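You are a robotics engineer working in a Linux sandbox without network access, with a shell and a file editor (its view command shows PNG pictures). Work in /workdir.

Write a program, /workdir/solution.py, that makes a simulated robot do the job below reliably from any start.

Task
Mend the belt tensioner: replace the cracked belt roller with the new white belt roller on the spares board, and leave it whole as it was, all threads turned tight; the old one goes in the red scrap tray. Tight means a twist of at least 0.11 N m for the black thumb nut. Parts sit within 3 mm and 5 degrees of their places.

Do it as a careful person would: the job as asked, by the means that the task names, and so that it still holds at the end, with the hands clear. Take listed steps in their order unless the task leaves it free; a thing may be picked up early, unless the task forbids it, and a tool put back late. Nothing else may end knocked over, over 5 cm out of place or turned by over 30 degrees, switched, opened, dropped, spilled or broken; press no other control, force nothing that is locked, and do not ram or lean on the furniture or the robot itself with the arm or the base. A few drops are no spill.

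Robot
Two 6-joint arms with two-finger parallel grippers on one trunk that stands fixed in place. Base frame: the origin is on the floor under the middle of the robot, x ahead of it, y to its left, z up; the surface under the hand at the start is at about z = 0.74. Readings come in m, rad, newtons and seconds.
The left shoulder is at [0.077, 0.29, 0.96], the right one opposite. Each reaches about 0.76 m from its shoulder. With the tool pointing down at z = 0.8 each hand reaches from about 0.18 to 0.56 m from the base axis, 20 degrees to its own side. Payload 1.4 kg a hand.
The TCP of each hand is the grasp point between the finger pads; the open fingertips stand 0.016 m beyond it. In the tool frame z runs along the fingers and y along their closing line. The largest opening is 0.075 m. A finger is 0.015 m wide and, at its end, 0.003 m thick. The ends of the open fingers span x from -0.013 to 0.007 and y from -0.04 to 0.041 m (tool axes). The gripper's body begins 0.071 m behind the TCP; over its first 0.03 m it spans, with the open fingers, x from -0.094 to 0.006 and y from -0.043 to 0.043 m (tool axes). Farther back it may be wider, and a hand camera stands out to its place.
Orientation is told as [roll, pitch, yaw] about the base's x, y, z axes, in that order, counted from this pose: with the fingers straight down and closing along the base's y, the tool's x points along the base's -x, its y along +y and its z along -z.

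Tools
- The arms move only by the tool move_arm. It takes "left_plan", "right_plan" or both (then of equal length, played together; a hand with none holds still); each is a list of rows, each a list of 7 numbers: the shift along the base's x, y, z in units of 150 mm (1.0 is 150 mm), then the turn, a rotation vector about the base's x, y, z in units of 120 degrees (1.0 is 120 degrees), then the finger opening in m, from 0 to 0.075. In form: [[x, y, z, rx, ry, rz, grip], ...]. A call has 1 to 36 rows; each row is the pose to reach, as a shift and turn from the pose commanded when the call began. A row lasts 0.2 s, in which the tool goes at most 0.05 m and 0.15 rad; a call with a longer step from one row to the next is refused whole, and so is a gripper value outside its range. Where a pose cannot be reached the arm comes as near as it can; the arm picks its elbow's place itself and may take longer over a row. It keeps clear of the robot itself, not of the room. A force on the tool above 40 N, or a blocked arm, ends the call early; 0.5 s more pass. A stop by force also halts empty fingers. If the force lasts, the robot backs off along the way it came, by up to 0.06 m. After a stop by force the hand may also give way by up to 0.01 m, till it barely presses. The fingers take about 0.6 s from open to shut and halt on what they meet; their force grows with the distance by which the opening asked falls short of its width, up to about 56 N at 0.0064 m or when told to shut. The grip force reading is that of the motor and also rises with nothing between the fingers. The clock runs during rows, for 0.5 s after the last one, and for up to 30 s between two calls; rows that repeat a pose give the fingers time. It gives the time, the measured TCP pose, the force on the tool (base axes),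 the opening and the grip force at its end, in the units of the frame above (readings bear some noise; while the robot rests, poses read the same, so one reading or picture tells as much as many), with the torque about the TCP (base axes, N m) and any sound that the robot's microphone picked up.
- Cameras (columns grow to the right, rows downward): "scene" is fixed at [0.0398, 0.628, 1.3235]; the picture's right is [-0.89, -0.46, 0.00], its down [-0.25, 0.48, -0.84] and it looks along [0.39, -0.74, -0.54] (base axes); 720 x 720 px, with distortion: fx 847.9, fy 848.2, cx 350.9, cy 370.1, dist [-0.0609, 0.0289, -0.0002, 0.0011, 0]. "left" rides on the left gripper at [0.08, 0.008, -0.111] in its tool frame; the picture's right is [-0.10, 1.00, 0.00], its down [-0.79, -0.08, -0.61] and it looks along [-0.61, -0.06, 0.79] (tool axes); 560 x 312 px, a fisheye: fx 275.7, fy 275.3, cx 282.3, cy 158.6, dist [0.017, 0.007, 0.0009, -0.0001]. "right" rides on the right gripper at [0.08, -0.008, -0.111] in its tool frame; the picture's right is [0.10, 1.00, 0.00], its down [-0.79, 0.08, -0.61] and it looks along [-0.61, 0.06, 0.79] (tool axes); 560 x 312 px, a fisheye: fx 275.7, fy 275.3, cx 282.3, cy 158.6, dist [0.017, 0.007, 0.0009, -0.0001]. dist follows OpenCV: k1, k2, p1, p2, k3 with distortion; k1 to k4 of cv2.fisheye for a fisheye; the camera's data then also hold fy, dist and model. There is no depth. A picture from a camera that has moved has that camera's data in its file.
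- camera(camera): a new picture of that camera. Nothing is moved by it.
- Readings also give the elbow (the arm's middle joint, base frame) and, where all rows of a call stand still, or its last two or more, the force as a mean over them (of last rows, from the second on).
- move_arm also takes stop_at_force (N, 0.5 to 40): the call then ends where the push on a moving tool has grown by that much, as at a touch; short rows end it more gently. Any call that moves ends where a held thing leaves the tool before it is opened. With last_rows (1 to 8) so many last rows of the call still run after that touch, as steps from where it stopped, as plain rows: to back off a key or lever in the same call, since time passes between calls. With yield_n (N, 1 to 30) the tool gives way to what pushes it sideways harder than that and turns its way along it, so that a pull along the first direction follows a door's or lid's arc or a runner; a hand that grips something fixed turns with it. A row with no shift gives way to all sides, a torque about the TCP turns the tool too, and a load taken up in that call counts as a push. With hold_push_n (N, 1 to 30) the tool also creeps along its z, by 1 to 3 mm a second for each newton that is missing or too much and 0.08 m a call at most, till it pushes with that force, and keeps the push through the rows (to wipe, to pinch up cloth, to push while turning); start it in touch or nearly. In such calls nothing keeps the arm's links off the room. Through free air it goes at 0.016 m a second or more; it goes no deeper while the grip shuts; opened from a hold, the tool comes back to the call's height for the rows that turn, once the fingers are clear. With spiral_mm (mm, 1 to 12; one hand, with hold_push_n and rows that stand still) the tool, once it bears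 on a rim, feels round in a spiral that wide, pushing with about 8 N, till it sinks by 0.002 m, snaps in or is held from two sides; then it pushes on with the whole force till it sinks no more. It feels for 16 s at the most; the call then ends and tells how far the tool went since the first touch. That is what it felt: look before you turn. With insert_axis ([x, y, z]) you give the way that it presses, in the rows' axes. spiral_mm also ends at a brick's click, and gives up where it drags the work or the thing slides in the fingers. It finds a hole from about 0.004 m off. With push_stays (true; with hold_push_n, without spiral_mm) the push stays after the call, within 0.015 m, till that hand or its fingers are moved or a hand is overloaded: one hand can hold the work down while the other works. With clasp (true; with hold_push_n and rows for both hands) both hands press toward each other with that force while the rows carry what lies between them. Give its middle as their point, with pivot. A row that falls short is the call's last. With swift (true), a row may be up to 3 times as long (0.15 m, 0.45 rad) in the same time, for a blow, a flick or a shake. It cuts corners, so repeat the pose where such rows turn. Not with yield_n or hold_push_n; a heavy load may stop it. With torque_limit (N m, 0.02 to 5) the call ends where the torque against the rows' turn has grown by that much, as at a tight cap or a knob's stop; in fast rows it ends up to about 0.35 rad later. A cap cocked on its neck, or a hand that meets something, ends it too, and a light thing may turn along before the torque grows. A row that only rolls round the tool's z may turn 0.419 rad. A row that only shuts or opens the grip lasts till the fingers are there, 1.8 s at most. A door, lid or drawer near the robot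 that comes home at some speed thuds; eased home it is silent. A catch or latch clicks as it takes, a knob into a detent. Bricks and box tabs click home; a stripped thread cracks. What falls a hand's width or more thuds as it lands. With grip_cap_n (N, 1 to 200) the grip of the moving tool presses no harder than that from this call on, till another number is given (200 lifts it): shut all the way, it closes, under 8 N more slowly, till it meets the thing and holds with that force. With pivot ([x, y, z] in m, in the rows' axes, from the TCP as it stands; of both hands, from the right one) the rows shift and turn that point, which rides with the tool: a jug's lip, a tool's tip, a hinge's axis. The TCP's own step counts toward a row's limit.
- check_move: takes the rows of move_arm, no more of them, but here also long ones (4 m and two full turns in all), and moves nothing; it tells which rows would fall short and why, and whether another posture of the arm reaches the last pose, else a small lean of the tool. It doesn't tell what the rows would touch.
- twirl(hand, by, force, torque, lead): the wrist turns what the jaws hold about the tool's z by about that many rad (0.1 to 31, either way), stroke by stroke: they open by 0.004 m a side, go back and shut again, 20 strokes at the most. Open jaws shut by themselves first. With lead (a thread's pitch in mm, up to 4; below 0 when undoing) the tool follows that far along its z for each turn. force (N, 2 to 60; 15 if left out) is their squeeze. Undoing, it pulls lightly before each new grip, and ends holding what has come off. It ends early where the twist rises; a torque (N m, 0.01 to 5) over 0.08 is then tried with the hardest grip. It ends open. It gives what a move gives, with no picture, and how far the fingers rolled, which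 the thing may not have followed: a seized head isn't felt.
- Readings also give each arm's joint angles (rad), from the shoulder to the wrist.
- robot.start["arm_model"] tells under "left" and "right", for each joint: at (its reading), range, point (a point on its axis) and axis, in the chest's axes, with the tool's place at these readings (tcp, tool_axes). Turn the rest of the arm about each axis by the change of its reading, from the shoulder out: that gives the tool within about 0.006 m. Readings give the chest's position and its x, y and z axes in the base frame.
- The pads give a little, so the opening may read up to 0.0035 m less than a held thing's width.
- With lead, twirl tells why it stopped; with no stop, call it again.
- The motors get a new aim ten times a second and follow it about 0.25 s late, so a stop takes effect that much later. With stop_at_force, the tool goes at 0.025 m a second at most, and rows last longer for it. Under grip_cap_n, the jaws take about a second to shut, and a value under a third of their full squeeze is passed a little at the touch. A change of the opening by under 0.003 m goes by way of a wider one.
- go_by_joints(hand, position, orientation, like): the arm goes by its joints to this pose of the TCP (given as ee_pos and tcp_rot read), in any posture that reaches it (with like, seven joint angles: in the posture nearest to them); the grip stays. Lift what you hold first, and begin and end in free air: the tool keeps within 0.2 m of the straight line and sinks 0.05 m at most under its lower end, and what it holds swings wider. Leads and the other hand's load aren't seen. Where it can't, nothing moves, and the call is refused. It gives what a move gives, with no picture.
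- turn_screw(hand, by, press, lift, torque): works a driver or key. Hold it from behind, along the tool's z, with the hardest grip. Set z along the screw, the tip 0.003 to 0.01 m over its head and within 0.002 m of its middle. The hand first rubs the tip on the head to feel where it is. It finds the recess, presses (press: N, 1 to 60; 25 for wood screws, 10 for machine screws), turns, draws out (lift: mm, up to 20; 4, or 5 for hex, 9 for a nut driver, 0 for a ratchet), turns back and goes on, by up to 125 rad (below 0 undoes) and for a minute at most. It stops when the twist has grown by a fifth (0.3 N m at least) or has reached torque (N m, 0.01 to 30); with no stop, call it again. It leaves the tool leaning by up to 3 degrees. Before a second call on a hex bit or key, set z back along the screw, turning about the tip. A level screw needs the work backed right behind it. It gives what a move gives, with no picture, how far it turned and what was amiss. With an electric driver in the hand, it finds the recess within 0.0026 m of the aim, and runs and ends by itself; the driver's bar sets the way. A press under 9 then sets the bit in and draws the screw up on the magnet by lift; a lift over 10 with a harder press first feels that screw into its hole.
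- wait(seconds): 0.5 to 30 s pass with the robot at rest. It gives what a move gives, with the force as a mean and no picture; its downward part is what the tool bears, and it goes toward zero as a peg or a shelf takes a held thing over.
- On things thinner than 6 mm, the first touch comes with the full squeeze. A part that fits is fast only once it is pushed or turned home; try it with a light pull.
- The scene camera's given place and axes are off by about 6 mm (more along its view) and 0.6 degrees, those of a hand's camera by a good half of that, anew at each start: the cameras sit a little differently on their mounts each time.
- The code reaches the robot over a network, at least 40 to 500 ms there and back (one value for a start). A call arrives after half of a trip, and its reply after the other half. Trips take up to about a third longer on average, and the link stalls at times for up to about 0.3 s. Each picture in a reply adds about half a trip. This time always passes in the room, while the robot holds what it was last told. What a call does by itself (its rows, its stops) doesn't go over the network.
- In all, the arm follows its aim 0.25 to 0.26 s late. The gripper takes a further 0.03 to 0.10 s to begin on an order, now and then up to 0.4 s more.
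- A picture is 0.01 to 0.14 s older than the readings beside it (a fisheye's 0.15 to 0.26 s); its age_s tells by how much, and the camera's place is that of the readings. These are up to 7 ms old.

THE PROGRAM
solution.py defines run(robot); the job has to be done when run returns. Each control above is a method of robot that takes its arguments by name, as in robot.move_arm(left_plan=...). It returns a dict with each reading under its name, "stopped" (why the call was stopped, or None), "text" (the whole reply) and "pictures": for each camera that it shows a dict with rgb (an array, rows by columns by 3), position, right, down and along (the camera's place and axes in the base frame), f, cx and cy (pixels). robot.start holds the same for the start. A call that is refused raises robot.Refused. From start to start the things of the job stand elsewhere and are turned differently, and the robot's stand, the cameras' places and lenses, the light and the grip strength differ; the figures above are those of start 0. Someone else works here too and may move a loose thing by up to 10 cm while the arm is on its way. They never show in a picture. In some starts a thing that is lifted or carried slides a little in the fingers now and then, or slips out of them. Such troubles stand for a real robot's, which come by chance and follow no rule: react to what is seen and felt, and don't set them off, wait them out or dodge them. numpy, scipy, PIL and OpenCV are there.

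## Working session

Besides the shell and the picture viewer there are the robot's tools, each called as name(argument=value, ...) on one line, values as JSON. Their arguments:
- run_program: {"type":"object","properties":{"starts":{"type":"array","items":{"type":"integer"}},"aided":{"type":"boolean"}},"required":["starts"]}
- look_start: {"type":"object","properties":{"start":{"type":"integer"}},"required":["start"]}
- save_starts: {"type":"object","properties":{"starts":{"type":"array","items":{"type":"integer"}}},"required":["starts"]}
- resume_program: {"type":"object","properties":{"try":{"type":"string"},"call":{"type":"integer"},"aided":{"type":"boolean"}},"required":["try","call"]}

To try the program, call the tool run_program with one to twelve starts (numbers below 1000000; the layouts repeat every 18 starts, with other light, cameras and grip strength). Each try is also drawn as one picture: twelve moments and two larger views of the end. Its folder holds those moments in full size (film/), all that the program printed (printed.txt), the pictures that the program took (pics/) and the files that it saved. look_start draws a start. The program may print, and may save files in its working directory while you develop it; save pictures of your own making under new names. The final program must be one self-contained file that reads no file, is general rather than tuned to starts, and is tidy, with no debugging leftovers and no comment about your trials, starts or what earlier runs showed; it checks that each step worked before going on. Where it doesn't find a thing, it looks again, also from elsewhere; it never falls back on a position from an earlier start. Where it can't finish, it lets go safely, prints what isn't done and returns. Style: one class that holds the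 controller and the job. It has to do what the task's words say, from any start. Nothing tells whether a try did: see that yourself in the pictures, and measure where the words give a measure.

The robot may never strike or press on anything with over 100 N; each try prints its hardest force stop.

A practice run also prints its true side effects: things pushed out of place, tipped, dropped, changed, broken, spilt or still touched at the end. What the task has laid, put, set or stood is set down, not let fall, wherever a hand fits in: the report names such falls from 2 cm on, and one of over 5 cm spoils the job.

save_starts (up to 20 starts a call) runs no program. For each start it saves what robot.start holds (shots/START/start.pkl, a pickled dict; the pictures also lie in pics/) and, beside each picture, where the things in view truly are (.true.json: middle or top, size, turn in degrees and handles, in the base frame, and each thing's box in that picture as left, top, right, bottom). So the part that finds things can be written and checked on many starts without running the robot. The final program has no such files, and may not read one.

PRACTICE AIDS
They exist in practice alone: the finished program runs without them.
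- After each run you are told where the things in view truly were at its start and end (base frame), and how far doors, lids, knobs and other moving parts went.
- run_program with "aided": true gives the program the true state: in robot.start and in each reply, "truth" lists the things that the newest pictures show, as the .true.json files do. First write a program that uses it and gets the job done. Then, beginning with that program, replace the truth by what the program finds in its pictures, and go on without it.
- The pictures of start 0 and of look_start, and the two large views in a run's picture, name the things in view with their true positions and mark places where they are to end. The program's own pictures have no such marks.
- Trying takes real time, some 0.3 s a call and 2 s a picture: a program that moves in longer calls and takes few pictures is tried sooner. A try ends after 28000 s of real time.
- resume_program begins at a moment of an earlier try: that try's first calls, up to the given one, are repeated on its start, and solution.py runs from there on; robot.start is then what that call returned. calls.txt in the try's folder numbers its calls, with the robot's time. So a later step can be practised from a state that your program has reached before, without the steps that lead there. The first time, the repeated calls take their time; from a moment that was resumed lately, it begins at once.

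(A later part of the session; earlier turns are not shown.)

View /workdir/dev/z.png

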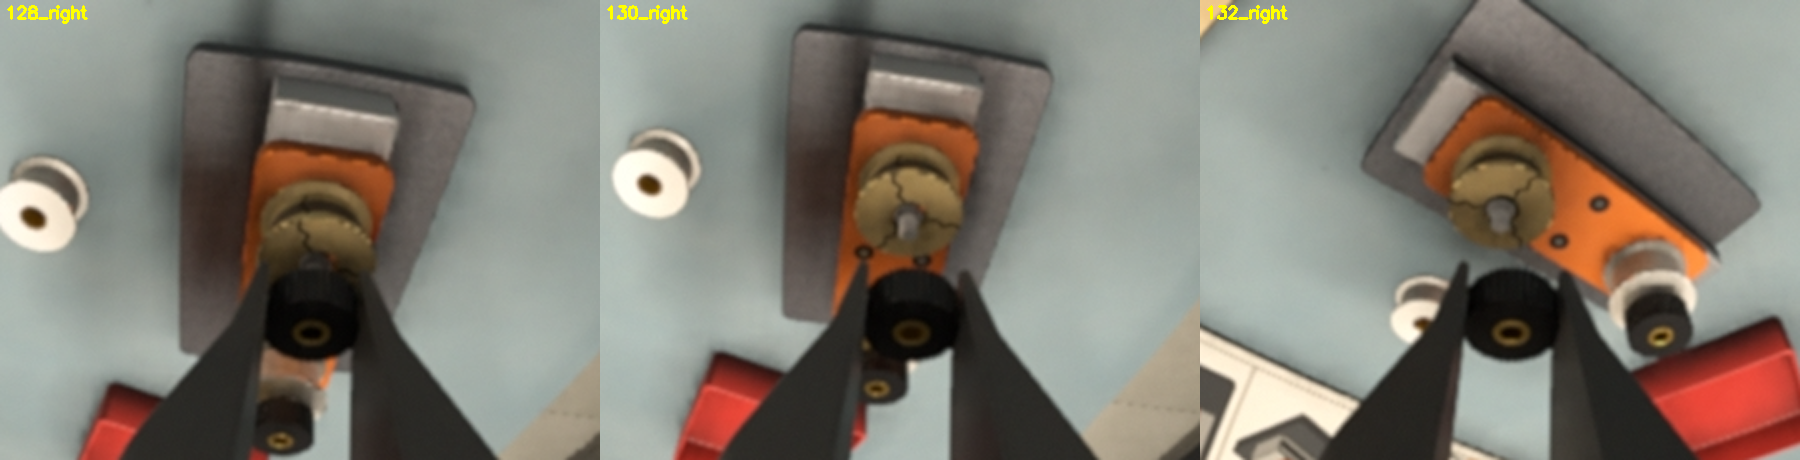

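```bash
cd /workdir; ls; ls dev runs; cat solution.py; cat dev/ctl.py
```

```text
dev
pics
runs
shots
solution.py
start0
dev:
__pycache__
basic.py
cal1.pkl
cal1.py
cal2.pkl
cal2.py
cal3.pkl
cal3.py
cal4.py
cal5.py
ctl.py
fing.py
fing2.py
fing3.pkl
fing3.py
lst.py
lst2.py
m0.png
m1.png
m2.png
mont.py
t1.py
tile.py
vis.py
z.png

runs:
002_start1
003_start0
004_start0
004_start13
004_start17
004_start4
004_start5
004_start8
007_start0
008_start0
import sys; sys.path.insert(0,'/workdir/dev')
from ctl import *
def run(robot):
    robot=Counted(robot)
    L,R,W=setup(robot); A=R
    L.go(frame(rpy([0,0,0]),[.28,.38,1.0]))
    P=lambda z:apply(W,[.038,0,z]); S=tens(); tilt=10; h=65
    for i,(z,dy) in enumerate([(.15,0),(.11,h),(.11,0),(.11,-h)]):
        A.go(A.pose(P(z),tilt,dy),hold=2); A.look(S,(z,dy),first=i==0)
    z=.0755; turned=0
    try:
      T=A.pose(P(z),tilt,-h); A.go(T,g=.04,step=.01); A.look(S); A.settle(T)
      for k in range(32):
        A.grip(0.0,grip_cap_n=25)
        poses=[A.to_read(A.pose(P(z+.001*a/360),tilt,-h+a)) for a in np.linspace(0,2*h,18)[1:]]
        A.rows(poses,[0]*len(poses)); turned+=2*h-2; z=.0755+turned/360*.001
        if turned>5.5*360:
            z0=A.read()[2,3]; c=A.cmd.copy()
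            A.rows([frame(p=[0,0,.006])@c]*2,[0,0]); dz=A.read()[2,3]-z0
            v=A.view(); log('PULL',k,turned/360,round(dz*1e3,1),A.last['right_contact_force'],true_in(v,W,'black thumb nut'),true_in(v,W,'tensioner base'))
            if true_in(v,W,'black thumb nut')[0][2]>z-.0035+.002: break
            A.rows([c],[0])
        A.grip(.04)
        poses=[A.to_read(A.pose(P(z),tilt,-h+a)) for a in np.linspace(2*h,0,18)[1:]]
        A.rows(poses,[.04]*len(poses))
      checkpoint(robot,(L,R),'off')
      A.go(A.pose(P(.115),tilt,h),step=.01); A.view()
      A.go(A.pose(P(.115),tilt,0)); A.view()
    finally: save()
import sys,pickle,os; sys.path.insert(0,'/workdir/dev')
from vis import *
from fing3 import finger_model
from cal3 import chain,delta,J as JI
from cal1 import coarse
from basic import rpy,truth
np.set_printoptions(linewidth=200,suppress=True)
LOG=[]; OUT=open('log.txt','a')
def log(*a): print(*a,file=OUT,flush=True)
def save(): pickle.dump(LOG,open('log.pkl','wb'))
def roller(x,z,cue=None,w=.3): return [disc(x,0,.018,z,z+.0025,None),disc(x,0,.015,z+.0025,z+.0175),disc(x,0,.018,z+.0175,z+.02,cue,w,bottom=False)]
def nut(x,z,w=1): return [disc(x,0,.0128,z+.0047,z+.016,'dark',.7*w),disc(x,0,.005,z+.0163,z+.0163,'brass',w)]
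def tens(rol=True,nutz=.064,nw=1):
    S=[Solid(0,0,.08,.05,.005,0,.0117,'grey',.4,bottom=False,step=.005),Solid(0,0,.075,.02,.001,.012,.034),Solid(0,0,.0619,.0219,.008,.0338,.04,'orange',1.)]
    S+=[disc(0,y,.004,.0406,.0406,'screw',1.) for y in(-.012,.012)]
    S+=roller(-.038,.043,'bright')+nut(-.038,.064)
    S+=roller(.038,.043) if rol else [disc(.038,0,.005,.04,.064),disc(.038,0,.003,.064,.073)]
    if nutz: S+=nut(.038,nutz,nw)
    return S
def finger_pts(w):
    return [np.array([[.007,s*w/2,.016],[.007,s*(w/2+.004),.014],[-.006,s*w/2,.016],[-.012,s*w/2,.009],[-.06,s*w/2,-.065],[.007,s*(w/2+.025),-.05],[.007,s*(w/2+.027),-.07],[.007,s*w/2,-.07]]) for s in(-1,1)]
SC=np.array([1e3]*3+[57.3]*3)
class Arm:
    def __init__(s,robot,name,W):
        s.r=robot; s.n=name; s.last=robot.start; s.W=W
        s.am=robot.start['arm_model'][name] if 'arm_model' in robot.start else None
        s.cmd=s.read(); s.g=.075; s.base=np.array([0.06,0.3 if name=='left' else -0.3])
        s.x=np.zeros(18); s.P=np.diag(np.r_[[.035]*6,[.015]*6,[.002]*3,[.005]*3]**2); s.qref=s.q(); s.lastlook=s.read(); s.M=np.eye(4)
    def calib(s,pic):
        v=View(pic); v.pose=inv(s.read())@v.pose; s.nom=v.pose
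        s.M,m=fit(v,finger_model(s.n),np.eye(4),np.zeros(3),np.array([.003]*3+[.004]*3),(12,8,5,3,2.5))
        log(s.n,'mount',(delta(s.M,np.eye(4),np.zeros(3))*SC).round(1),m['good'])
    def q(s): return np.array(s.last[s.n+'_joint angles'])[JI]
    def read(s): return frame(rpy(s.last[s.n+'_tcp_rot']),s.last[s.n+'_ee_pos'])
    def width(s): return s.last[s.n+'_gripper_width']
    def corr(s,q,x=None):
        x=s.x if x is None else x
        F=chain(s.am,q+x[:6]+x[6:12]*(q-s.qref))[0]
        return moved(F,x[12:],F[:3,3])@inv(chain(s.am,q)[0])
    def true(s): return s.corr(s.q())@s.read()
    def ik(s,T,q):
        for _ in range(12):
            F,ax=chain(s.am,q); p=F[:3,3]; Jm=np.array([np.r_[np.cross(a,p-c),a] for a,c in ax]).T
            e=delta(T,F,np.zeros(3)); q=q+np.clip(Jm.T@np.linalg.solve(Jm@Jm.T+1e-5*np.eye(6),e),-.5,.5)
        return q
    def to_read(s,T):
        R=T; q=s.q()
        for _ in range(3): q=s.ik(R,q); R=inv(s.corr(q))@T
        return R
    def view(s,tag=None):
        r=s.r.camera(camera=s.n); v=View(r['pictures'][s.n]); tool=s.read()
        e=dict(tag=tag,cam=s.n,pic=r['pictures'][s.n],read={k:x for k,x in s.last.items() if k not in('pictures','text')},truth=r.get('truth'),M=s.M); LOG.append(e)
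        v.incam=inv(s.M)@inv(tool)@v.pose; v.pose=s.true()@v.incam; e['pose']=v.pose; e['tool']=s.true(); v.truth=r.get('truth')
        m=np.zeros((v.h,v.w),np.uint8)
        for P in finger_pts(s.width()): cv2.fillConvexPoly(m,cv2.convexHull(np.round(v.pix(apply(inv(v.incam),P))).astype(np.int32)),1)
        m[235:,100:460]=1; v.mask=cv2.dilate(m,np.ones((7,7),np.uint8))>0
        return v
    def look(s,S,tag=None,first=False,extra=None):
        v=s.view(tag); ab=np.array([.038,0,.07]); T=s.W; mask=v.mask
        if extra is not None: mask=mask|extra(v)
        if first: T=coarse(v,S,T,mask)
        T,m=fit(v,S,T,ab,np.array([.02]*3+[.1]*3),(8,8,5,3,2.5,2.5),mask=mask)
        LOG[-1]['T']=T
        d=delta(T,s.W,ab); log(s.n,'look',tag,'innov',(d*SC).round(1),'good %.2f'%m['good'],len(m['P']))
        if m['good']<.6: return v
        mv=delta(s.read(),s.lastlook,np.zeros(3)); k=min(1,np.linalg.norm(mv[:3])/.1+np.linalg.norm(mv[3:])/1.); s.lastlook=s.read()
        s.P[12:,12:]+=np.diag(np.r_[[.0005**2+k*.0015**2]*3,[.001**2+k*.003**2]*3])
        q=s.q(); seen=inv(s.corr(q))@T; x0=s.x.copy()
        for _ in range(2):
            h=lambda x:delta(s.corr(q,x)@seen,s.W,ab); r=h(s.x)
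            H=np.stack([(h(s.x+1e-5*e)-r)/1e-5 for e in np.eye(18)],1); N=np.linalg.inv(m['H'])*2
            K=s.P@H.T@np.linalg.inv(H@s.P@H.T+N); s.x=x0-K@(r+H@(x0-s.x))
        s.P=(np.eye(18)-K@H)@s.P; v.pose=s.true()@v.incam; LOG[-1]['pose']=v.pose; LOG[-1]['tool']=s.true()
        return v
    def rows(s,poses,grips,**kw):
        rows=[[*map(float,np.r_[(T[:3,3]-s.cmd[:3,3])/.15,Rot.from_matrix(T[:3,:3]@s.cmd[:3,:3].T).as_rotvec()/np.radians(120)]),float(g)] for T,g in zip(poses,grips)]
        s.last=s.r.move_arm(**{s.n+'_plan':rows},**kw); s.cmd=poses[-1]; s.g=grips[-1]; s.show()
        if s.last['stopped']: log('   STOPPED',s.last['stopped']); s.cmd=s.read()
        extra=[l for l in s.last['text'].split('\n') if not l.startswith(('left','right','chest','time'))]
        if extra: log('   TEXT',extra)
    def show(s):
        l=s.last; log('  ',s.n,'t',l['time_s'],'rel',(apply(inv(s.W),s.true()[:3,3])*1e3).round(1),'lag',(delta(s.read(),s.cmd,np.zeros(3))*SC).round(1),'F',l[s.n+'_contact_force'],l[s.n+'_torque'],'w',s.width(),l[s.n+'_grasp_force'])
    def line(s,T,step=.03,rstep=.12):
        d=delta(T,s.cmd,np.zeros(3)); n=int(max(1,np.ceil(np.linalg.norm(d[:3])/step),np.ceil(np.linalg.norm(d[3:])/rstep)))
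        return [moved(s.cmd,d*k/n,s.cmd[:3,3]) for k in range(1,n+1)]
    def go(s,T,g=None,step=.03,hold=1,**kw):
        P=s.line(s.to_read(T),step); P+=[P[-1]]*hold
        s.rows(P,[s.g if g is None else g]*len(P),**kw)
    def settle(s,T,tol=.0007,n=5,gain=.8):
        for i in range(n):
            d=delta(T,s.true(),np.zeros(3))
            if np.linalg.norm(d[:3])<tol: break
            s.rows([moved(s.cmd,d*np.r_[[gain]*3,[.5]*3],s.cmd[:3,3])],[s.g])
    def grip(s,g,**kw): s.rows([s.cmd],[g],**kw)
    def pose(s,p,tilt,dyaw=0,G=(-.003,0,.006),yaw=None):
        yaw=(np.arctan2(p[1]-s.base[1],p[0]-s.base[0]) if yaw is None else yaw)+np.radians(dyaw)
        R=rpy([0,-np.radians(tilt),yaw]); return frame(R,np.array(p)-R@G)
def setup(robot):
    t=truth(robot.start,'tensioner base'); W=frame(turn([0,0,np.radians(t['yaw'])]),[*t['centre'][:2],.74])
    L,R=Arm(robot,'left',W),Arm(robot,'right',W)
    for A in(L,R): A.calib(robot.start['pictures'][A.n])
    return L,R,W
def tell(v,W):
    for t in v.truth:
        if t['name'] in('black thumb nut','tensioner base','cracked belt roller','white belt roller') and 'centre' in t:
            p=apply(inv(W),t['centre'])
            if p[0]>-.02 or abs(p[1])>.02: log('      ',t['name'],(p*1e3).round(0),t['yaw'],t['tilt'])
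class Counted:
    def __init__(s,r,n=0): s._r=r; s.n=n; s.start=r.start; s.Refused=r.Refused
    def __getattr__(s,k):
        f=getattr(s._r,k)
        def g(*a,**kw): s.n+=1; return f(*a,**kw)
        return g
def checkpoint(robot,arms,name):
    pickle.dump((robot.n,[{k:v for k,v in A.__dict__.items() if k!='r'} for A in arms]),open(f'ck_{name}.pkl','wb')); log('CHECKPOINT',name,robot.n)
def restore(robot,path):
    n,D=pickle.load(open(path,'rb')); robot=Counted(robot,n); arms=[]
    for d in D:
        A=Arm.__new__(Arm); A.__dict__.update(d); A.r=robot; arms.append(A)
    return robot,arms[0],arms[1],arms[0].W
def true_in(v,W,name):
    return sorted([(apply(inv(W),t['centre']),t['yaw'],t['tilt']) for t in v.truth if t['name']==name and 'centre' in t],key=lambda p:-p[0][0])[0]
```

```bash
cd /workdir; cat dev/vis.py dev/cal1.py dev/cal3.py dev/fing3.py dev/basic.py dev/tile.py
```

```text
import numpy as np, cv2
from scipy.spatial.transform import Rotation as Rot
from scipy.ndimage import map_coordinates, gaussian_filter1d
UP=np.array([0,0,1.])
def turn(v): return Rot.from_rotvec(v).as_matrix()
def frame(R=np.eye(3),p=(0,0,0)):
    T=np.eye(4); T[:3,:3]=R; T[:3,3]=p; return T
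def apply(T,P): return np.asarray(P)@T[:3,:3].T+T[:3,3]
inv=np.linalg.inv
class View:
    def __init__(s,pic):
        s.rgb=pic['rgb'].astype(np.float32); s.h,s.w=s.rgb.shape[:2]
        A=np.array([pic['right'],pic['down'],pic['along']],float).T
        u,_,vt=np.linalg.svd(A)
        s.pose=frame(u@vt,pic['position'])
        s.f=np.array([pic['f'],pic.get('fy',pic['f'])]); s.c=np.array([pic['cx'],pic['cy']])
        s.dist=np.array(pic.get('dist',np.zeros(5)),float); s.fish=pic.get('model')=='fisheye'
        r,g,b=np.moveaxis(s.rgb,2,0); lum=(r+g+b)/3
        s.cues=dict(orange=r-g,dark=-lum,bright=lum,brass=r-b,grey=r-g-0.15*lum, screw=-r)
    def pix(s,Q):
        x,y,z=Q[...,0],Q[...,1],Q[...,2]; k=s.dist
        if s.fish:
            r=np.hypot(x,y)+1e-12; t=np.arctan2(r,z); t2=t*t
            m=t*(1+t2*(k[0]+t2*(k[1]+t2*(k[2]+t2*k[3]))))/r
            u,v=x*m,y*m
        else:
            z=np.maximum(z,1e-6); x,y=x/z,y/z; r2=np.minimum(x*x+y*y,1.5)
            m=1+r2*(k[0]+r2*(k[1]+r2*k[4]))
            u=x*m+2*k[2]*x*y+k[3]*(r2+2*x*x); v=y*m+k[2]*(r2+2*y*y)+2*k[3]*x*y
        return np.stack([u,v],-1)*s.f+s.c
    def project(s,P): return s.pix(apply(inv(s.pose),P))
    def rays(s,uv):
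        m=(np.asarray(uv,float)-s.c)/s.f; d=np.linalg.norm(m,axis=-1)+1e-12; k=s.dist; t=d.copy()
        for _ in range(8):
            t2=t*t
            t=d/(1+t2*(k[0]+t2*(k[1]+(t2*(k[2]+t2*k[3]) if s.fish else t2*k[4]))))
        if not s.fish: t=np.arctan(t)
        return np.concatenate([m*(np.sin(t)/d)[...,None],np.cos(t)[...,None]],-1)@s.pose[:3,:3].T
    def at_height(s,uv,z):
        d=s.rays(uv); o=s.pose[:3,3]
        return o+d*((z-o[2])/d[...,2])[...,None]
class Solid:
    """upright prism with rounded rectangular outline"""
    def __init__(s,x,y,hx,hy,r,z0,z1,cue=None,weight=1.,top=None,bottom=True,step=0.003):
        s.c=np.array([x,y]); s.half=np.array([hx,hy]); s.r=r; s.z0=z0; s.z1=z1; s.cue=cue; s.weight=weight; s.bottom=bottom; s.top=top; s.step=step
    def outline(s,n=None):
        a,b=s.half-s.r; Q=[];N=[]
        m=n[0] if n else max(3,int(round(s.r*np.pi/2/s.step)))
        for k,(sx,sy) in enumerate([(1,1),(-1,1),(-1,-1),(1,-1)]):
            t=(k+(np.arange(m)+.5)/m)*np.pi/2; nn=np.c_[np.cos(t),np.sin(t)]
            Q.append([sx*a,sy*b]+s.r*nn); N.append(nn)
            L=(a,b)[k%2]; j=n[1+k%2] if n else int(round(2*L/s.step))
            if j:
                e=np.array([np.cos((k+1)*np.pi/2),np.sin((k+1)*np.pi/2)]); d=np.array([-e[1],e[0]])
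                Q.append([sx*a,sy*b]+s.r*e+np.outer((np.arange(j)+.5)/j*2*L,d)); N.append(np.tile(e,(j,1)))
        return np.vstack(Q)+s.c,np.vstack(N)
    def counts(s):
        a,b=s.half-s.r
        return max(3,int(round(s.r*np.pi/2/s.step))),int(round(2*a/s.step)),int(round(2*b/s.step))
    def flat_distance(s,P):
        q=np.abs(P[...,:2]-s.c)-(s.half-s.r)
        return np.linalg.norm(np.maximum(q,0),axis=-1)+np.minimum(q.max(-1),0)-s.r
    def hides(s,P,eye,margin):
        if s.z1<=s.z0: return np.zeros(len(P),bool)
        d=eye-P; dz=np.where(np.abs(d[:,2])<1e-6,1e-6,d[:,2])
        t=np.sort(np.c_[(s.z0-P[:,2])/dz,(s.z1+margin-P[:,2])/dz],1).clip(0,1)
        ok=(t[:,1]-t[:,0]>1e-4)&(P[:,2]<s.z1-1e-4)
        tt=t[:,:1]+(t[:,1:]-t[:,:1])*np.linspace(0.02,1,14)
        return ok&(s.flat_distance(P[:,None]+tt[...,None]*d[:,None]).min(1)<margin)
    def edges(s,eye,n=None):
        """points, tangents, outward directions, valid"""
        Q,N=s.outline(n); front=((eye[:2]-Q)*N).sum(1)>0; z=np.zeros(len(Q))
        Tn=np.c_[-N[:,1],N[:,0],z]; N3=np.c_[N,z]
        if s.z1<=s.z0: return np.c_[Q,z+s.z1],Tn,N3,z==0
        P=[np.c_[Q,z+s.z1],np.c_[Q,z+s.z0]]; T=[Tn,Tn]; O=[N3,N3]
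        V=[~front|(s.top=='all'),front&s.bottom]
        if s.half.max()<=s.r+1e-9 and s.z1-s.z0>0.005:
            e=eye[:2]-s.c; D=np.linalg.norm(e); hs=np.linspace(s.z0+.002,s.z1-.002,4)
            for sg in(1,-1):
                a=np.arctan2(e[1],e[0])+sg*np.arccos(min(1,s.r/D)); nn=np.array([np.cos(a),np.sin(a)])
                P.append(np.c_[np.tile(s.c+s.r*nn,(4,1)),hs]); T.append(np.tile(UP,(4,1))); O.append(np.tile([*nn,0],(4,1))); V.append(np.full(4,D>2*s.r))
        return np.vstack(P),np.vstack(T),np.vstack(O),np.concatenate(V)
def disc(x,y,r,z0,z1,*a,**k): return Solid(x,y,r,r,r,z0,z1,*a,**k)
def model_edges(solids,eye,counts=None):
    out=[]
    for i,s in enumerate(solids):
        if s.cue is None: continue
        P,T,O,V=s.edges(eye,counts[i] if counts else None)
        if counts is None:
            for j,o in enumerate(solids):
                if j!=i: V&=~o.hides(P,eye,0.0007)
        out.append((P,T,O,V,np.full(len(P),i)))
    return [np.concatenate(x) for x in zip(*out)]
def measure(view,solids,T,reach,mask=None):
    C=inv(view.pose)@T; eye=inv(C)[:3,3]
    P,Tn,O,V,I=model_edges(solids,eye)
    uv=view.pix(apply(C,P)); t=view.pix(apply(C,P+1e-4*Tn))-uv; o=view.pix(apply(C,P+1e-4*O))-uv
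    n=np.c_[t[:,1],-t[:,0]]; n/=np.linalg.norm(n,axis=1,keepdims=True)+1e-12; n*=np.sign((n*o).sum(1))[:,None]
    V&=(uv>3).all(1)&(uv<[view.w-4,view.h-4]).all(1)
    if mask is not None:
        q=np.round(uv).astype(int).clip(0,[view.w-1,view.h-1]); V&=~mask[q[:,1],q[:,0]]
    idx=np.flatnonzero(V); P,uv,n,I=P[V],uv[V],n[V],I[V]
    s=np.arange(-reach-3,reach+3.01,.5); prof=np.zeros((len(P),len(s)))
    for cue in {x.cue for x in solids if x.cue}:
        k=np.array([solids[i].cue==cue for i in I],bool)
        for side in(-1,0,1):
            q=uv[k,None]+s[:,None]*n[k,None]+side*n[k,None,::-1]*[1,-1]
            prof[k]+=map_coordinates(view.cues[cue],[q[...,1],q[...,0]],order=1,mode='nearest')/3
    g=-gaussian_filter1d(prof,1.4,axis=1,order=1)*2
    peak=(g>=np.roll(g,1,1))&(g>np.roll(g,-1,1))&(np.abs(s)<=reach)
    sc=np.where(peak,g*np.exp(-.5*(s/reach)**2),0); j=sc.argmax(1).clip(1,len(s)-2); a=np.arange(len(P))
    g0,g1,g2=g[a,j-1],g[a,j],g[a,j+1]
    off=s[j]+.25*(g0-g2)/np.minimum(g0-2*g1+g2,-1e-6)
    w=np.clip((sc[a,j]-1.0)/4,0,1)*np.array([solids[i].weight for i in I])
    return dict(P=P,n=n,target=uv+np.where(w>0,off,0)[:,None]*n,w=w,I=I,idx=idx,uv=uv,eye=eye,g=g1)
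def moved(T,x,about):
    R=turn(x[3:]); return frame(R,about-R@about+x[:3])@T
def fit(view,solids,T,about,sigma,reaches=(8,8,5,3,2.5,2.5),mask=None,prior=None):
    prior=T if prior is None else prior; Ci=inv(view.pose)
    for reach in reaches:
        m=measure(view,solids,T,reach,mask)
        if len(m['P'])<8: return T,dict(m,good=0,res=np.zeros(len(m['P'])))
        for it in range(4):
            c=apply(T,about)
            def res(T): return ((view.pix(apply(Ci@T,m['P']))-m['target'])*m['n']).sum(1)
            r=res(T); J=np.stack([(res(moved(T,e*1e-5,c))-r)/1e-5 for e in np.eye(6)],1)
            w=m['w']/(1+(r/(reach*(.5 if it==0 else .22)))**2)**(1 if it<2 else 2)
            d=np.r_[c-apply(prior,about),Rot.from_matrix(T[:3,:3]@prior[:3,:3].T).as_rotvec()]
            H=J.T@(J*w[:,None])+np.diag(1/np.square(sigma))
            T=moved(T,-np.linalg.solve(H,J.T@(w*r)+d/np.square(sigma)),c)
    r=res(T); m['res']=r; m['H']=H; m['wr']=w
    W=np.array([solids[i].weight for i in m['I']])
    m['good']=float((W*((np.abs(r)<1)&(m['w']>0.2*W))).sum()/W.sum())
    return T,m
def draw(view,T,m,scale=3,box=None):
    im=cv2.resize(view.rgb.astype(np.uint8)[:,:,::-1],None,fx=scale,fy=scale,interpolation=cv2.INTER_CUBIC)
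    uv=view.project(apply(T,m['P']))
    for p,r,w in zip(uv,m['res'],m['w']):
        cv2.circle(im,tuple(np.round(((p+.5)*scale-.5)*16).astype(int)),16,(0,255,0) if abs(r)<1 and w>0.05 else (0,0,255),-1,cv2.LINE_AA,4)
    if box: im=im[box[1]*scale:box[3]*scale,box[0]*scale:box[2]*scale]
    return im
import sys,pickle; sys.path.insert(0,'/workdir/dev')
from vis import *
from tile import tile
from basic import rpy
G=dict(bz=.010,br=.006,rx=.075,ry=.02,rz=.036,px=.062,py=.022,pr=.007,pz0=.036,pz=.042,sy=.012,sr=.0036,sz=.0422,nr=.013,ir=.005,hr=.003,bx=.08,by=.05,fr=.018,ft=.0025,dr=.015,nz=.08)
def tens(G):
    g=type('g',(),G)
    S=[Solid(0,0,g.bx,g.by,g.br,0,g.bz,'grey',.4,bottom=False,step=.005),
       Solid(0,0,g.rx,g.ry,.001,g.bz,g.rz),
       Solid(0,0,g.px,g.py,g.pr,g.pz0,g.pz,'orange',1.)]
    S+=[disc(0,y,g.sr,g.sz,g.sz,'screw',1.) for y in(-g.sy,g.sy)]
    for x in(.038,-.038):
        c='bright' if x<0 else None
        S+=[disc(x,0,g.fr,.043,.043+g.ft,None),disc(x,0,g.dr,.043+g.ft,.063-g.ft),disc(x,0,g.fr,.063-g.ft,.063,None),
            disc(x,0,g.nr,.064,g.nz,'dark',.7),disc(x,0,g.ir,g.nz,g.nz,'brass',1.)]
    return S
def hand_mask(v,name):
    m=np.zeros((v.h,v.w),np.uint8)
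    if name=='right': pts=[[(211,122),(226,122),(216,255),(290,255),(290,285),(340,285),(343,135),(362,132),(400,185),(455,250),(455,312),(100,312),(105,245),(135,200)]]
    else: pts=[[(560-x+4,y) for x,y in [(211,122),(226,122),(216,255),(290,255),(290,285),(340,285),(343,135),(362,132),(400,185),(455,250),(455,312),(100,312),(105,245),(135,200)]]]
    cv2.fillPoly(m,np.array(pts,np.int32),1)
    return cv2.dilate(m,np.ones((13,13),np.uint8))>0
def true_T(e):
    t=[t for t in e['truth'] if t['name']=='tensioner base'][0]
    return frame(turn([0,0,np.radians(t['yaw'])]),[*t['centre'][:2],.74])
def coarse(v,S,T,mask):
    # chamfer-like search over picture shifts
    C=inv(v.pose)@T; m=measure(v,S,T,2,None)
    sc=np.zeros((81,81))
    grads={c:(cv2.Sobel(cv2.GaussianBlur(v.cues[c],(0,0),2),-1,1,0)/8*~mask,cv2.Sobel(cv2.GaussianBlur(v.cues[c],(0,0),2),-1,0,1)/8*~mask) for c in {s.cue for s in S if s.cue}}
    grads={c:[np.pad(x,60) for x in g] for c,g in grads.items()}
    for uv,n,i in zip(m['uv'],m['n'],m['I']):
        x,y=np.round(uv).astype(int)+60; gx,gy=grads[S[i].cue]
        sc+=S[i].weight*np.clip(-(gx[y-40:y+41,x-40:x+41]*n[0]+gy[y-40:y+41,x-40:x+41]*n[1]),-2,5)
    dy,dx=np.array(np.unravel_index(sc.argmax(),sc.shape))-40
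    c=m['uv'].mean(0); a,b=v.rays(c),v.rays(c+[dx,dy]); R=turn(np.cross(a,b)); o=v.pose[:3,3]
    return frame(R,o-R@o)@T
if __name__=='__main__':
    out=[];ims=[]
    for s in (0,4,8,13,17,5):
        L=pickle.load(open(f'/workdir/runs/004_start{s}/log.pkl','rb'))
        for k,e in enumerate(L[:-1]):
            v=View(e['pic']); S=tens(G); T0=true_T(e); mask=hand_mask(v,e['cam'])
            T=coarse(v,S,T0,mask); ab=np.array([.038,0,.07])
            T,m=fit(v,S,T,ab,np.array([.02]*3+[.1]*3),mask=mask)
            d=(apply(T,ab)-apply(T0,ab))*1e3; w=np.degrees(Rot.from_matrix(T[:3,:3]@T0[:3,:3].T).as_rotvec())
            if s in(0,4): print(s,e['cam'],e['tag'],d.round(1),w.round(1),round(m['good'],2),len(m['P']))
            out.append((s,k,e,T,m['good']))
            if s in(4,17) and k in(0,1,4,10): ims.append(draw(v,T,m,2,(100,0,500,200)))
    pickle.dump(out,open('/workdir/dev/cal1.pkl','wb'))
    tile(ims,cols=2)
import sys,pickle; sys.path.insert(0,'/workdir/dev')
from cal1 import *
from scipy.optimize import least_squares
np.set_printoptions(linewidth=200,suppress=True)
def tens():
    S=[Solid(0,0,.08,.05,.005,0,.0117,'grey',.4,bottom=False,step=.005),
       Solid(0,0,.075,.02,.001,.012,.034),
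       Solid(0,0,.0619,.0219,.008,.0338,.04,'orange',1.)]
    S+=[disc(0,y,.004,.0406,.0406,'screw',1.) for y in(-.012,.012)]
    for x in(.038,-.038):
        S+=[disc(x,0,.018,.043,.0455,None),disc(x,0,.015,.0455,.0605),disc(x,0,.018,.0605,.063,'bright' if x<0 else None,.3,bottom=False),
            disc(x,0,.0128,.0687,.08,'dark',.7),disc(x,0,.005,.0803,.0803,'brass',1.)]
    return S
J=[0,1,3,4,5,6]
def chain(m,q):
    T=frame(p=[0,0,.96]); axes=[]
    for k,j in enumerate(J):
        a=np.array(m['axis'][j]); a=a/np.linalg.norm(a); p=np.array(m['point'][j]); R=turn(a*(q[k]-m['at'][j]))
        axes.append((T[:3,:3]@a,apply(T,p)))
        T=T@frame(R,p-R@p)
    u,_,vt=np.linalg.svd(np.array(m['tool_axes']).T)
    return T@frame(u@vt,m['tcp']),axes
def grav(m,q):
    T,ax=chain(m,q); pts=[a[1] for a in ax]
    ms=[((pts[1]+pts[2])/2,1.2,1),((pts[2]+pts[3])/2,1.0,2),(pts[3],.4,3),(pts[4],.4,4),(apply(T,[-.04,0,-.09]),.7,5)]
    return np.array([sum(a@np.cross(c-p,[0,0,-9.8*w]) for c,w,l in ms if l>=k) for k,(a,p) in enumerate(ax)])
def delta(A,B,about): return np.r_[apply(A,about)-apply(B,about),Rot.from_matrix(A[:3,:3]@B[:3,:3].T).as_rotvec()]
if __name__=='__main__':
  D=pickle.load(open('/workdir/dev/cal1.pkl','rb')); _,Ts=pickle.load(open('/workdir/dev/cal2.pkl','rb')); ab=np.array([.038,0,.07]); S=tens()
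  obs={}
  for d,T in zip(D,Ts):
    s,k,e=d[:3]; v=View(e['pic']); n=e['cam']
    T,m=fit(v,S,T,ab,np.array([.02]*3+[.1]*3),(4,3,2.5),mask=hand_mask(v,n))
    if m['good']<.75 or len(m['P'])<60: print('skip',s,k,m['good'],len(m['P'])); continue
    tool=frame(rpy(e['read'][n+'_tcp_rot']),e['read'][n+'_ee_pos'])
    obs.setdefault((s,n),[]).append(dict(T=T,H=m['H'],q=np.array(e['read'][n+'_joint angles'])[J],cam=v.pose,tool=tool,T0=true_T(e),tag=e['tag'],F=e['read'][n+'_contact_force']))
  pickle.dump(obs,open('/workdir/dev/cal3.pkl','wb'))
import sys,pickle; sys.path.insert(0,'/workdir/dev')
from cal3 import *
from tile import tile
# polylines for the LEFT hand; the right one is its mirror image in y
OUT={-1:[[3.3,13],[5,5.6],[7,-3.1],[8.9,-11],[11.4,-18.3],[15,-28.3],[18.9,-37.4]],1:[[4,9],[5.6,.8],[7.2,-8],[9.7,-16.4],[12.7,-24],[17,-34.3],[21,-43.8]]}
INN={-1:[[-1,15],[-5,13.5],[-11,8],[-15,3],[-20,-4],[-25,-10],[-31,-19]],1:[[-1,15],[-5,13.5],[-11,8],[-15,3],[-20,-4],[-25,-10],[-31,-19]]}
def lines(n,w=.075):
    m=1 if n=='left' else -1; L=[]
    for sg in(-1,1):
        o=np.array(OUT[sg])*1e-3; i=np.array(INN[sg])*1e-3
        L.append((np.c_[np.full(len(o),.006),m*sg*(w/2+o[:,0]),o[:,1]],np.array([0,m*sg,0.]),('o',sg)))
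        L.append((np.c_[i[:,0],np.full(len(i),m*sg*w/2),i[:,1]],np.array([0,-m*sg,0.]),('i',sg)))
    return L
class Line:
    cue='dark'; weight=1.
    def __init__(s,P,out): s.P=P; s.out=out
    def edges(s,eye,n=None):
        t=np.linspace(0,len(s.P)-1,25)[:-1]+.125; k=t.astype(int); f=(t-k)[:,None]
        return s.P[k]*(1-f)+s.P[k+1]*f,(s.P[k+1]-s.P[k])*100,np.tile(s.out,(len(t),1)),t>-1
    def hides(s,P,eye,m): return np.zeros(len(P),bool)
def finger_model(n,w=.075): return [Line(P,o) for P,o,_ in lines(n,w)]
if __name__=='__main__':
  Vs=[]
  for n in('left','right'):
    for s in range(54):
        st=pickle.load(open(f'/workdir/shots/{s}/start.pkl','rb')); v=View(st['pictures'][n])
        tool=frame(rpy(st[n+'_tcp_rot']),st[n+'_ee_pos']); v.pose=inv(tool)@v.pose; Vs.append([n,s,v,np.eye(4)])
  sig=np.array([.003]*3+[.004]*3)
  for it in range(6):
    H=np.eye(28)*1.;b=np.zeros(28); X=[];good=[]
    for e in Vs:
        n,s,v,T=e[:4]; S=finger_model(n)
        T,m=fit(v,S,T,np.zeros(3),sig,(12,8,5,3,2.5) if it<2 else (4,2.5),prior=np.eye(4)); e[3]=T; X.append(delta(T,np.eye(4),np.zeros(3))*([1,1,1,1,1,1] if n=='left' else [1,-1,1,-1,1,-1])); good.append(m['good'])
        t=(np.linspace(0,6,25)[:-1]+.125)[m['idx']%24]; k=t.astype(int); f=t-k; K=np.zeros((len(t),28)); Ci=inv(v.pose)
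        for j in range(len(t)):
            li=m['I'][j]; d=S[li].out if li%2==0 else np.array([-1.,0,0])
            g=((v.pix(apply(Ci@T,m['P'][j]+1e-3*d))-v.pix(apply(Ci@T,m['P'][j])))*m['n'][j]).sum()
            K[j,li*7+k[j]]=g*(1-f[j]); K[j,li*7+k[j]+1]=g*f[j]
        # residual of the template with the mean offset taken out
        w=m['w']/(1+(m['res']/.7)**2); H+=K.T@(K*w[:,None]); b+=K.T@(w*m['res'])
        e.append(m) if len(e)==4 else e.__setitem__(4,m)
    x=-np.linalg.solve(H,b); mean=np.median(X,0)
    for li,(sg,D) in enumerate([(-1,OUT),(-1,INN),(1,OUT),(1,INN)]):
        A=np.array(D[sg],float); A[:,0]+=x[li*7:li*7+7]*(1 if li%2==0 else -1)
        # move the template by the median offset, along the viewing rays back into its plane
        P=(np.c_[np.full(7,6.),sg*(37.5+A[:,0]),A[:,1]] if li%2==0 else np.c_[A[:,0],np.full(7,sg*37.5),A[:,1]])*1e-3
        P=apply(moved(np.eye(4),mean,np.zeros(3)),P); o=Vs[0][2].pose[:3,3]; d=P-o
        if li%2==0: P=o+d*((.006-o[0])/d[:,0])[:,None]; A=np.c_[sg*P[:,1]-.0375,P[:,2]]*1e3
        else: P=o+d*((sg*.0375-o[1])/d[:,1])[:,None]; A=P[:,[0,2]]*1e3
        D[sg]=A.round(2).tolist()
    print(it,(mean*([1e3]*3+[57.3]*3)).round(2),(np.std(X,0)*([1e3]*3+[57.3]*3)).round(2),np.mean(good).round(3),np.min(good).round(2))
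  print('OUT=',OUT);print('INN=',INN); pickle.dump((OUT,INN),open('/workdir/dev/fing3.pkl','wb'))
  tile([draw(e[2],e[3],e[4],2,(130,100,430,260)) for e in Vs[::18]],cols=3)
else:
  OUT,INN=pickle.load(open('/workdir/dev/fing3.pkl','rb'))
import numpy as np, pickle, os, time
from scipy.spatial.transform import Rotation as Rot
R0=np.diag([-1.,1,-1])
def rpy(r): return Rot.from_euler('xyz',r).as_matrix()@R0
LOG=[]
def truth(rep,name,pick=None):
    L=[t for t in rep['truth'] if t['name']==name and 'centre' in t]
    if pick: L=sorted(L,key=pick)
    return L[0] if L else None
class Arm:
    def __init__(s,robot,name):
        s.r=robot; s.n=name; s.last=robot.start
        s.cp=np.array(robot.start[name+'_ee_pos']); s.cR=rpy(robot.start[name+'_tcp_rot']); s.g=float(min(0.075,robot.start[name+'_gripper_width']))
        s.base=np.array([0.06,0.3 if name=='left' else -0.3])
    def p(s): return np.array(s.last[s.n+'_ee_pos'])
    def R(s): return rpy(s.last[s.n+'_tcp_rot'])
    def move(s,p=None,R=None,g=None,step=0.03,rstep=0.12,hold=0,quiet=False,**kw):
        p=s.cp if p is None else np.array(p); R=s.cR if R is None else R; g=s.g if g is None else g
        d=p-s.cp; w=Rot.from_matrix(R@s.cR.T).as_rotvec()
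        n=int(max(1,np.ceil(np.linalg.norm(d)/step),np.ceil(np.linalg.norm(w)/rstep)))
        rows=[list(d*k/n/0.15)+list(w*k/n/np.radians(120))+[g] for k in range(1,n+1)]
        rows+=[rows[-1]]*hold
        s.last=s.r.move_arm(**{s.n+'_plan':[[float(x) for x in r] for r in rows]},**kw)
        s.cp,s.cR,s.g=p,R,g
        if not quiet: s.show()
        return s.last
    def show(s):
        l=s.last
        print(s.n,'at',np.round(s.p(),4),'err mm',np.round((s.p()-s.cp)*1e3,1),'rot err',np.round(np.degrees(Rot.from_matrix(s.R()@s.cR.T).as_rotvec()),2),'F',l[s.n+'_contact_force'],l[s.n+'_torque'],'w',l[s.n+'_gripper_width'],l[s.n+'_grasp_force'],'t',l['time_s'],l['stopped'])
    def ori(s,p,tilt,dyaw=0):
        yaw=np.arctan2(p[1]-s.base[1],p[0]-s.base[0])+np.radians(dyaw)
        return rpy([0,-np.radians(tilt),yaw])
    def snap(s,tag=None,cam=None):
        cam=cam or s.n
        r=s.r.camera(camera=cam)
        e=dict(tag=tag,cam=cam,pic=r['pictures'][cam],read={k:v for k,v in s.last.items() if k not in('pictures','text')},truth=r.get('truth'),cp=s.cp.copy(),cR=s.cR.copy())
        LOG.append(e); return e
def save(): pickle.dump(LOG,open('log.pkl','wb'))
import cv2,sys,numpy as np,glob,os
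def tile(files,out='/workdir/dev/z.png',cols=3,scale=1.0,crop=None,flip=False):
    ims=[]
    for f in files:
        im=cv2.imread(f) if isinstance(f,str) else f
        if crop: im=im[crop[1]:crop[3],crop[0]:crop[2]]
        if flip: im=im[::-1,::-1]
        im=cv2.resize(im,None,fx=scale,fy=scale,interpolation=cv2.INTER_CUBIC)
        if isinstance(f,str): cv2.putText(im,os.path.basename(f)[:-4],(5,18),0,0.55,(0,255,255),2)
        ims.append(im)
    h=max(i.shape[0] for i in ims); w=max(i.shape[1] for i in ims)
    ims=[cv2.copyMakeBorder(i,0,h-i.shape[0],0,w-i.shape[1],0) for i in ims]
    while len(ims)%cols: ims.append(np.zeros_like(ims[0]))
    cv2.imwrite(out,np.vstack([np.hstack(ims[i:i+cols]) for i in range(0,len(ims),cols)]))
if __name__=='__main__':
    import argparse
    a=argparse.ArgumentParser(); a.add_argument('f',nargs='+'); a.add_argument('-c',type=int,default=3); a.add_argument('-s',type=float,default=1); a.add_argument('--crop',type=int,nargs=4); a.add_argument('--flip',action='store_true'); a.add_argument('-o',default='/workdir/dev/z.png')
    a=a.parse_args(); tile(a.f,a.o,a.c,a.s,a.crop,a.flip)
```

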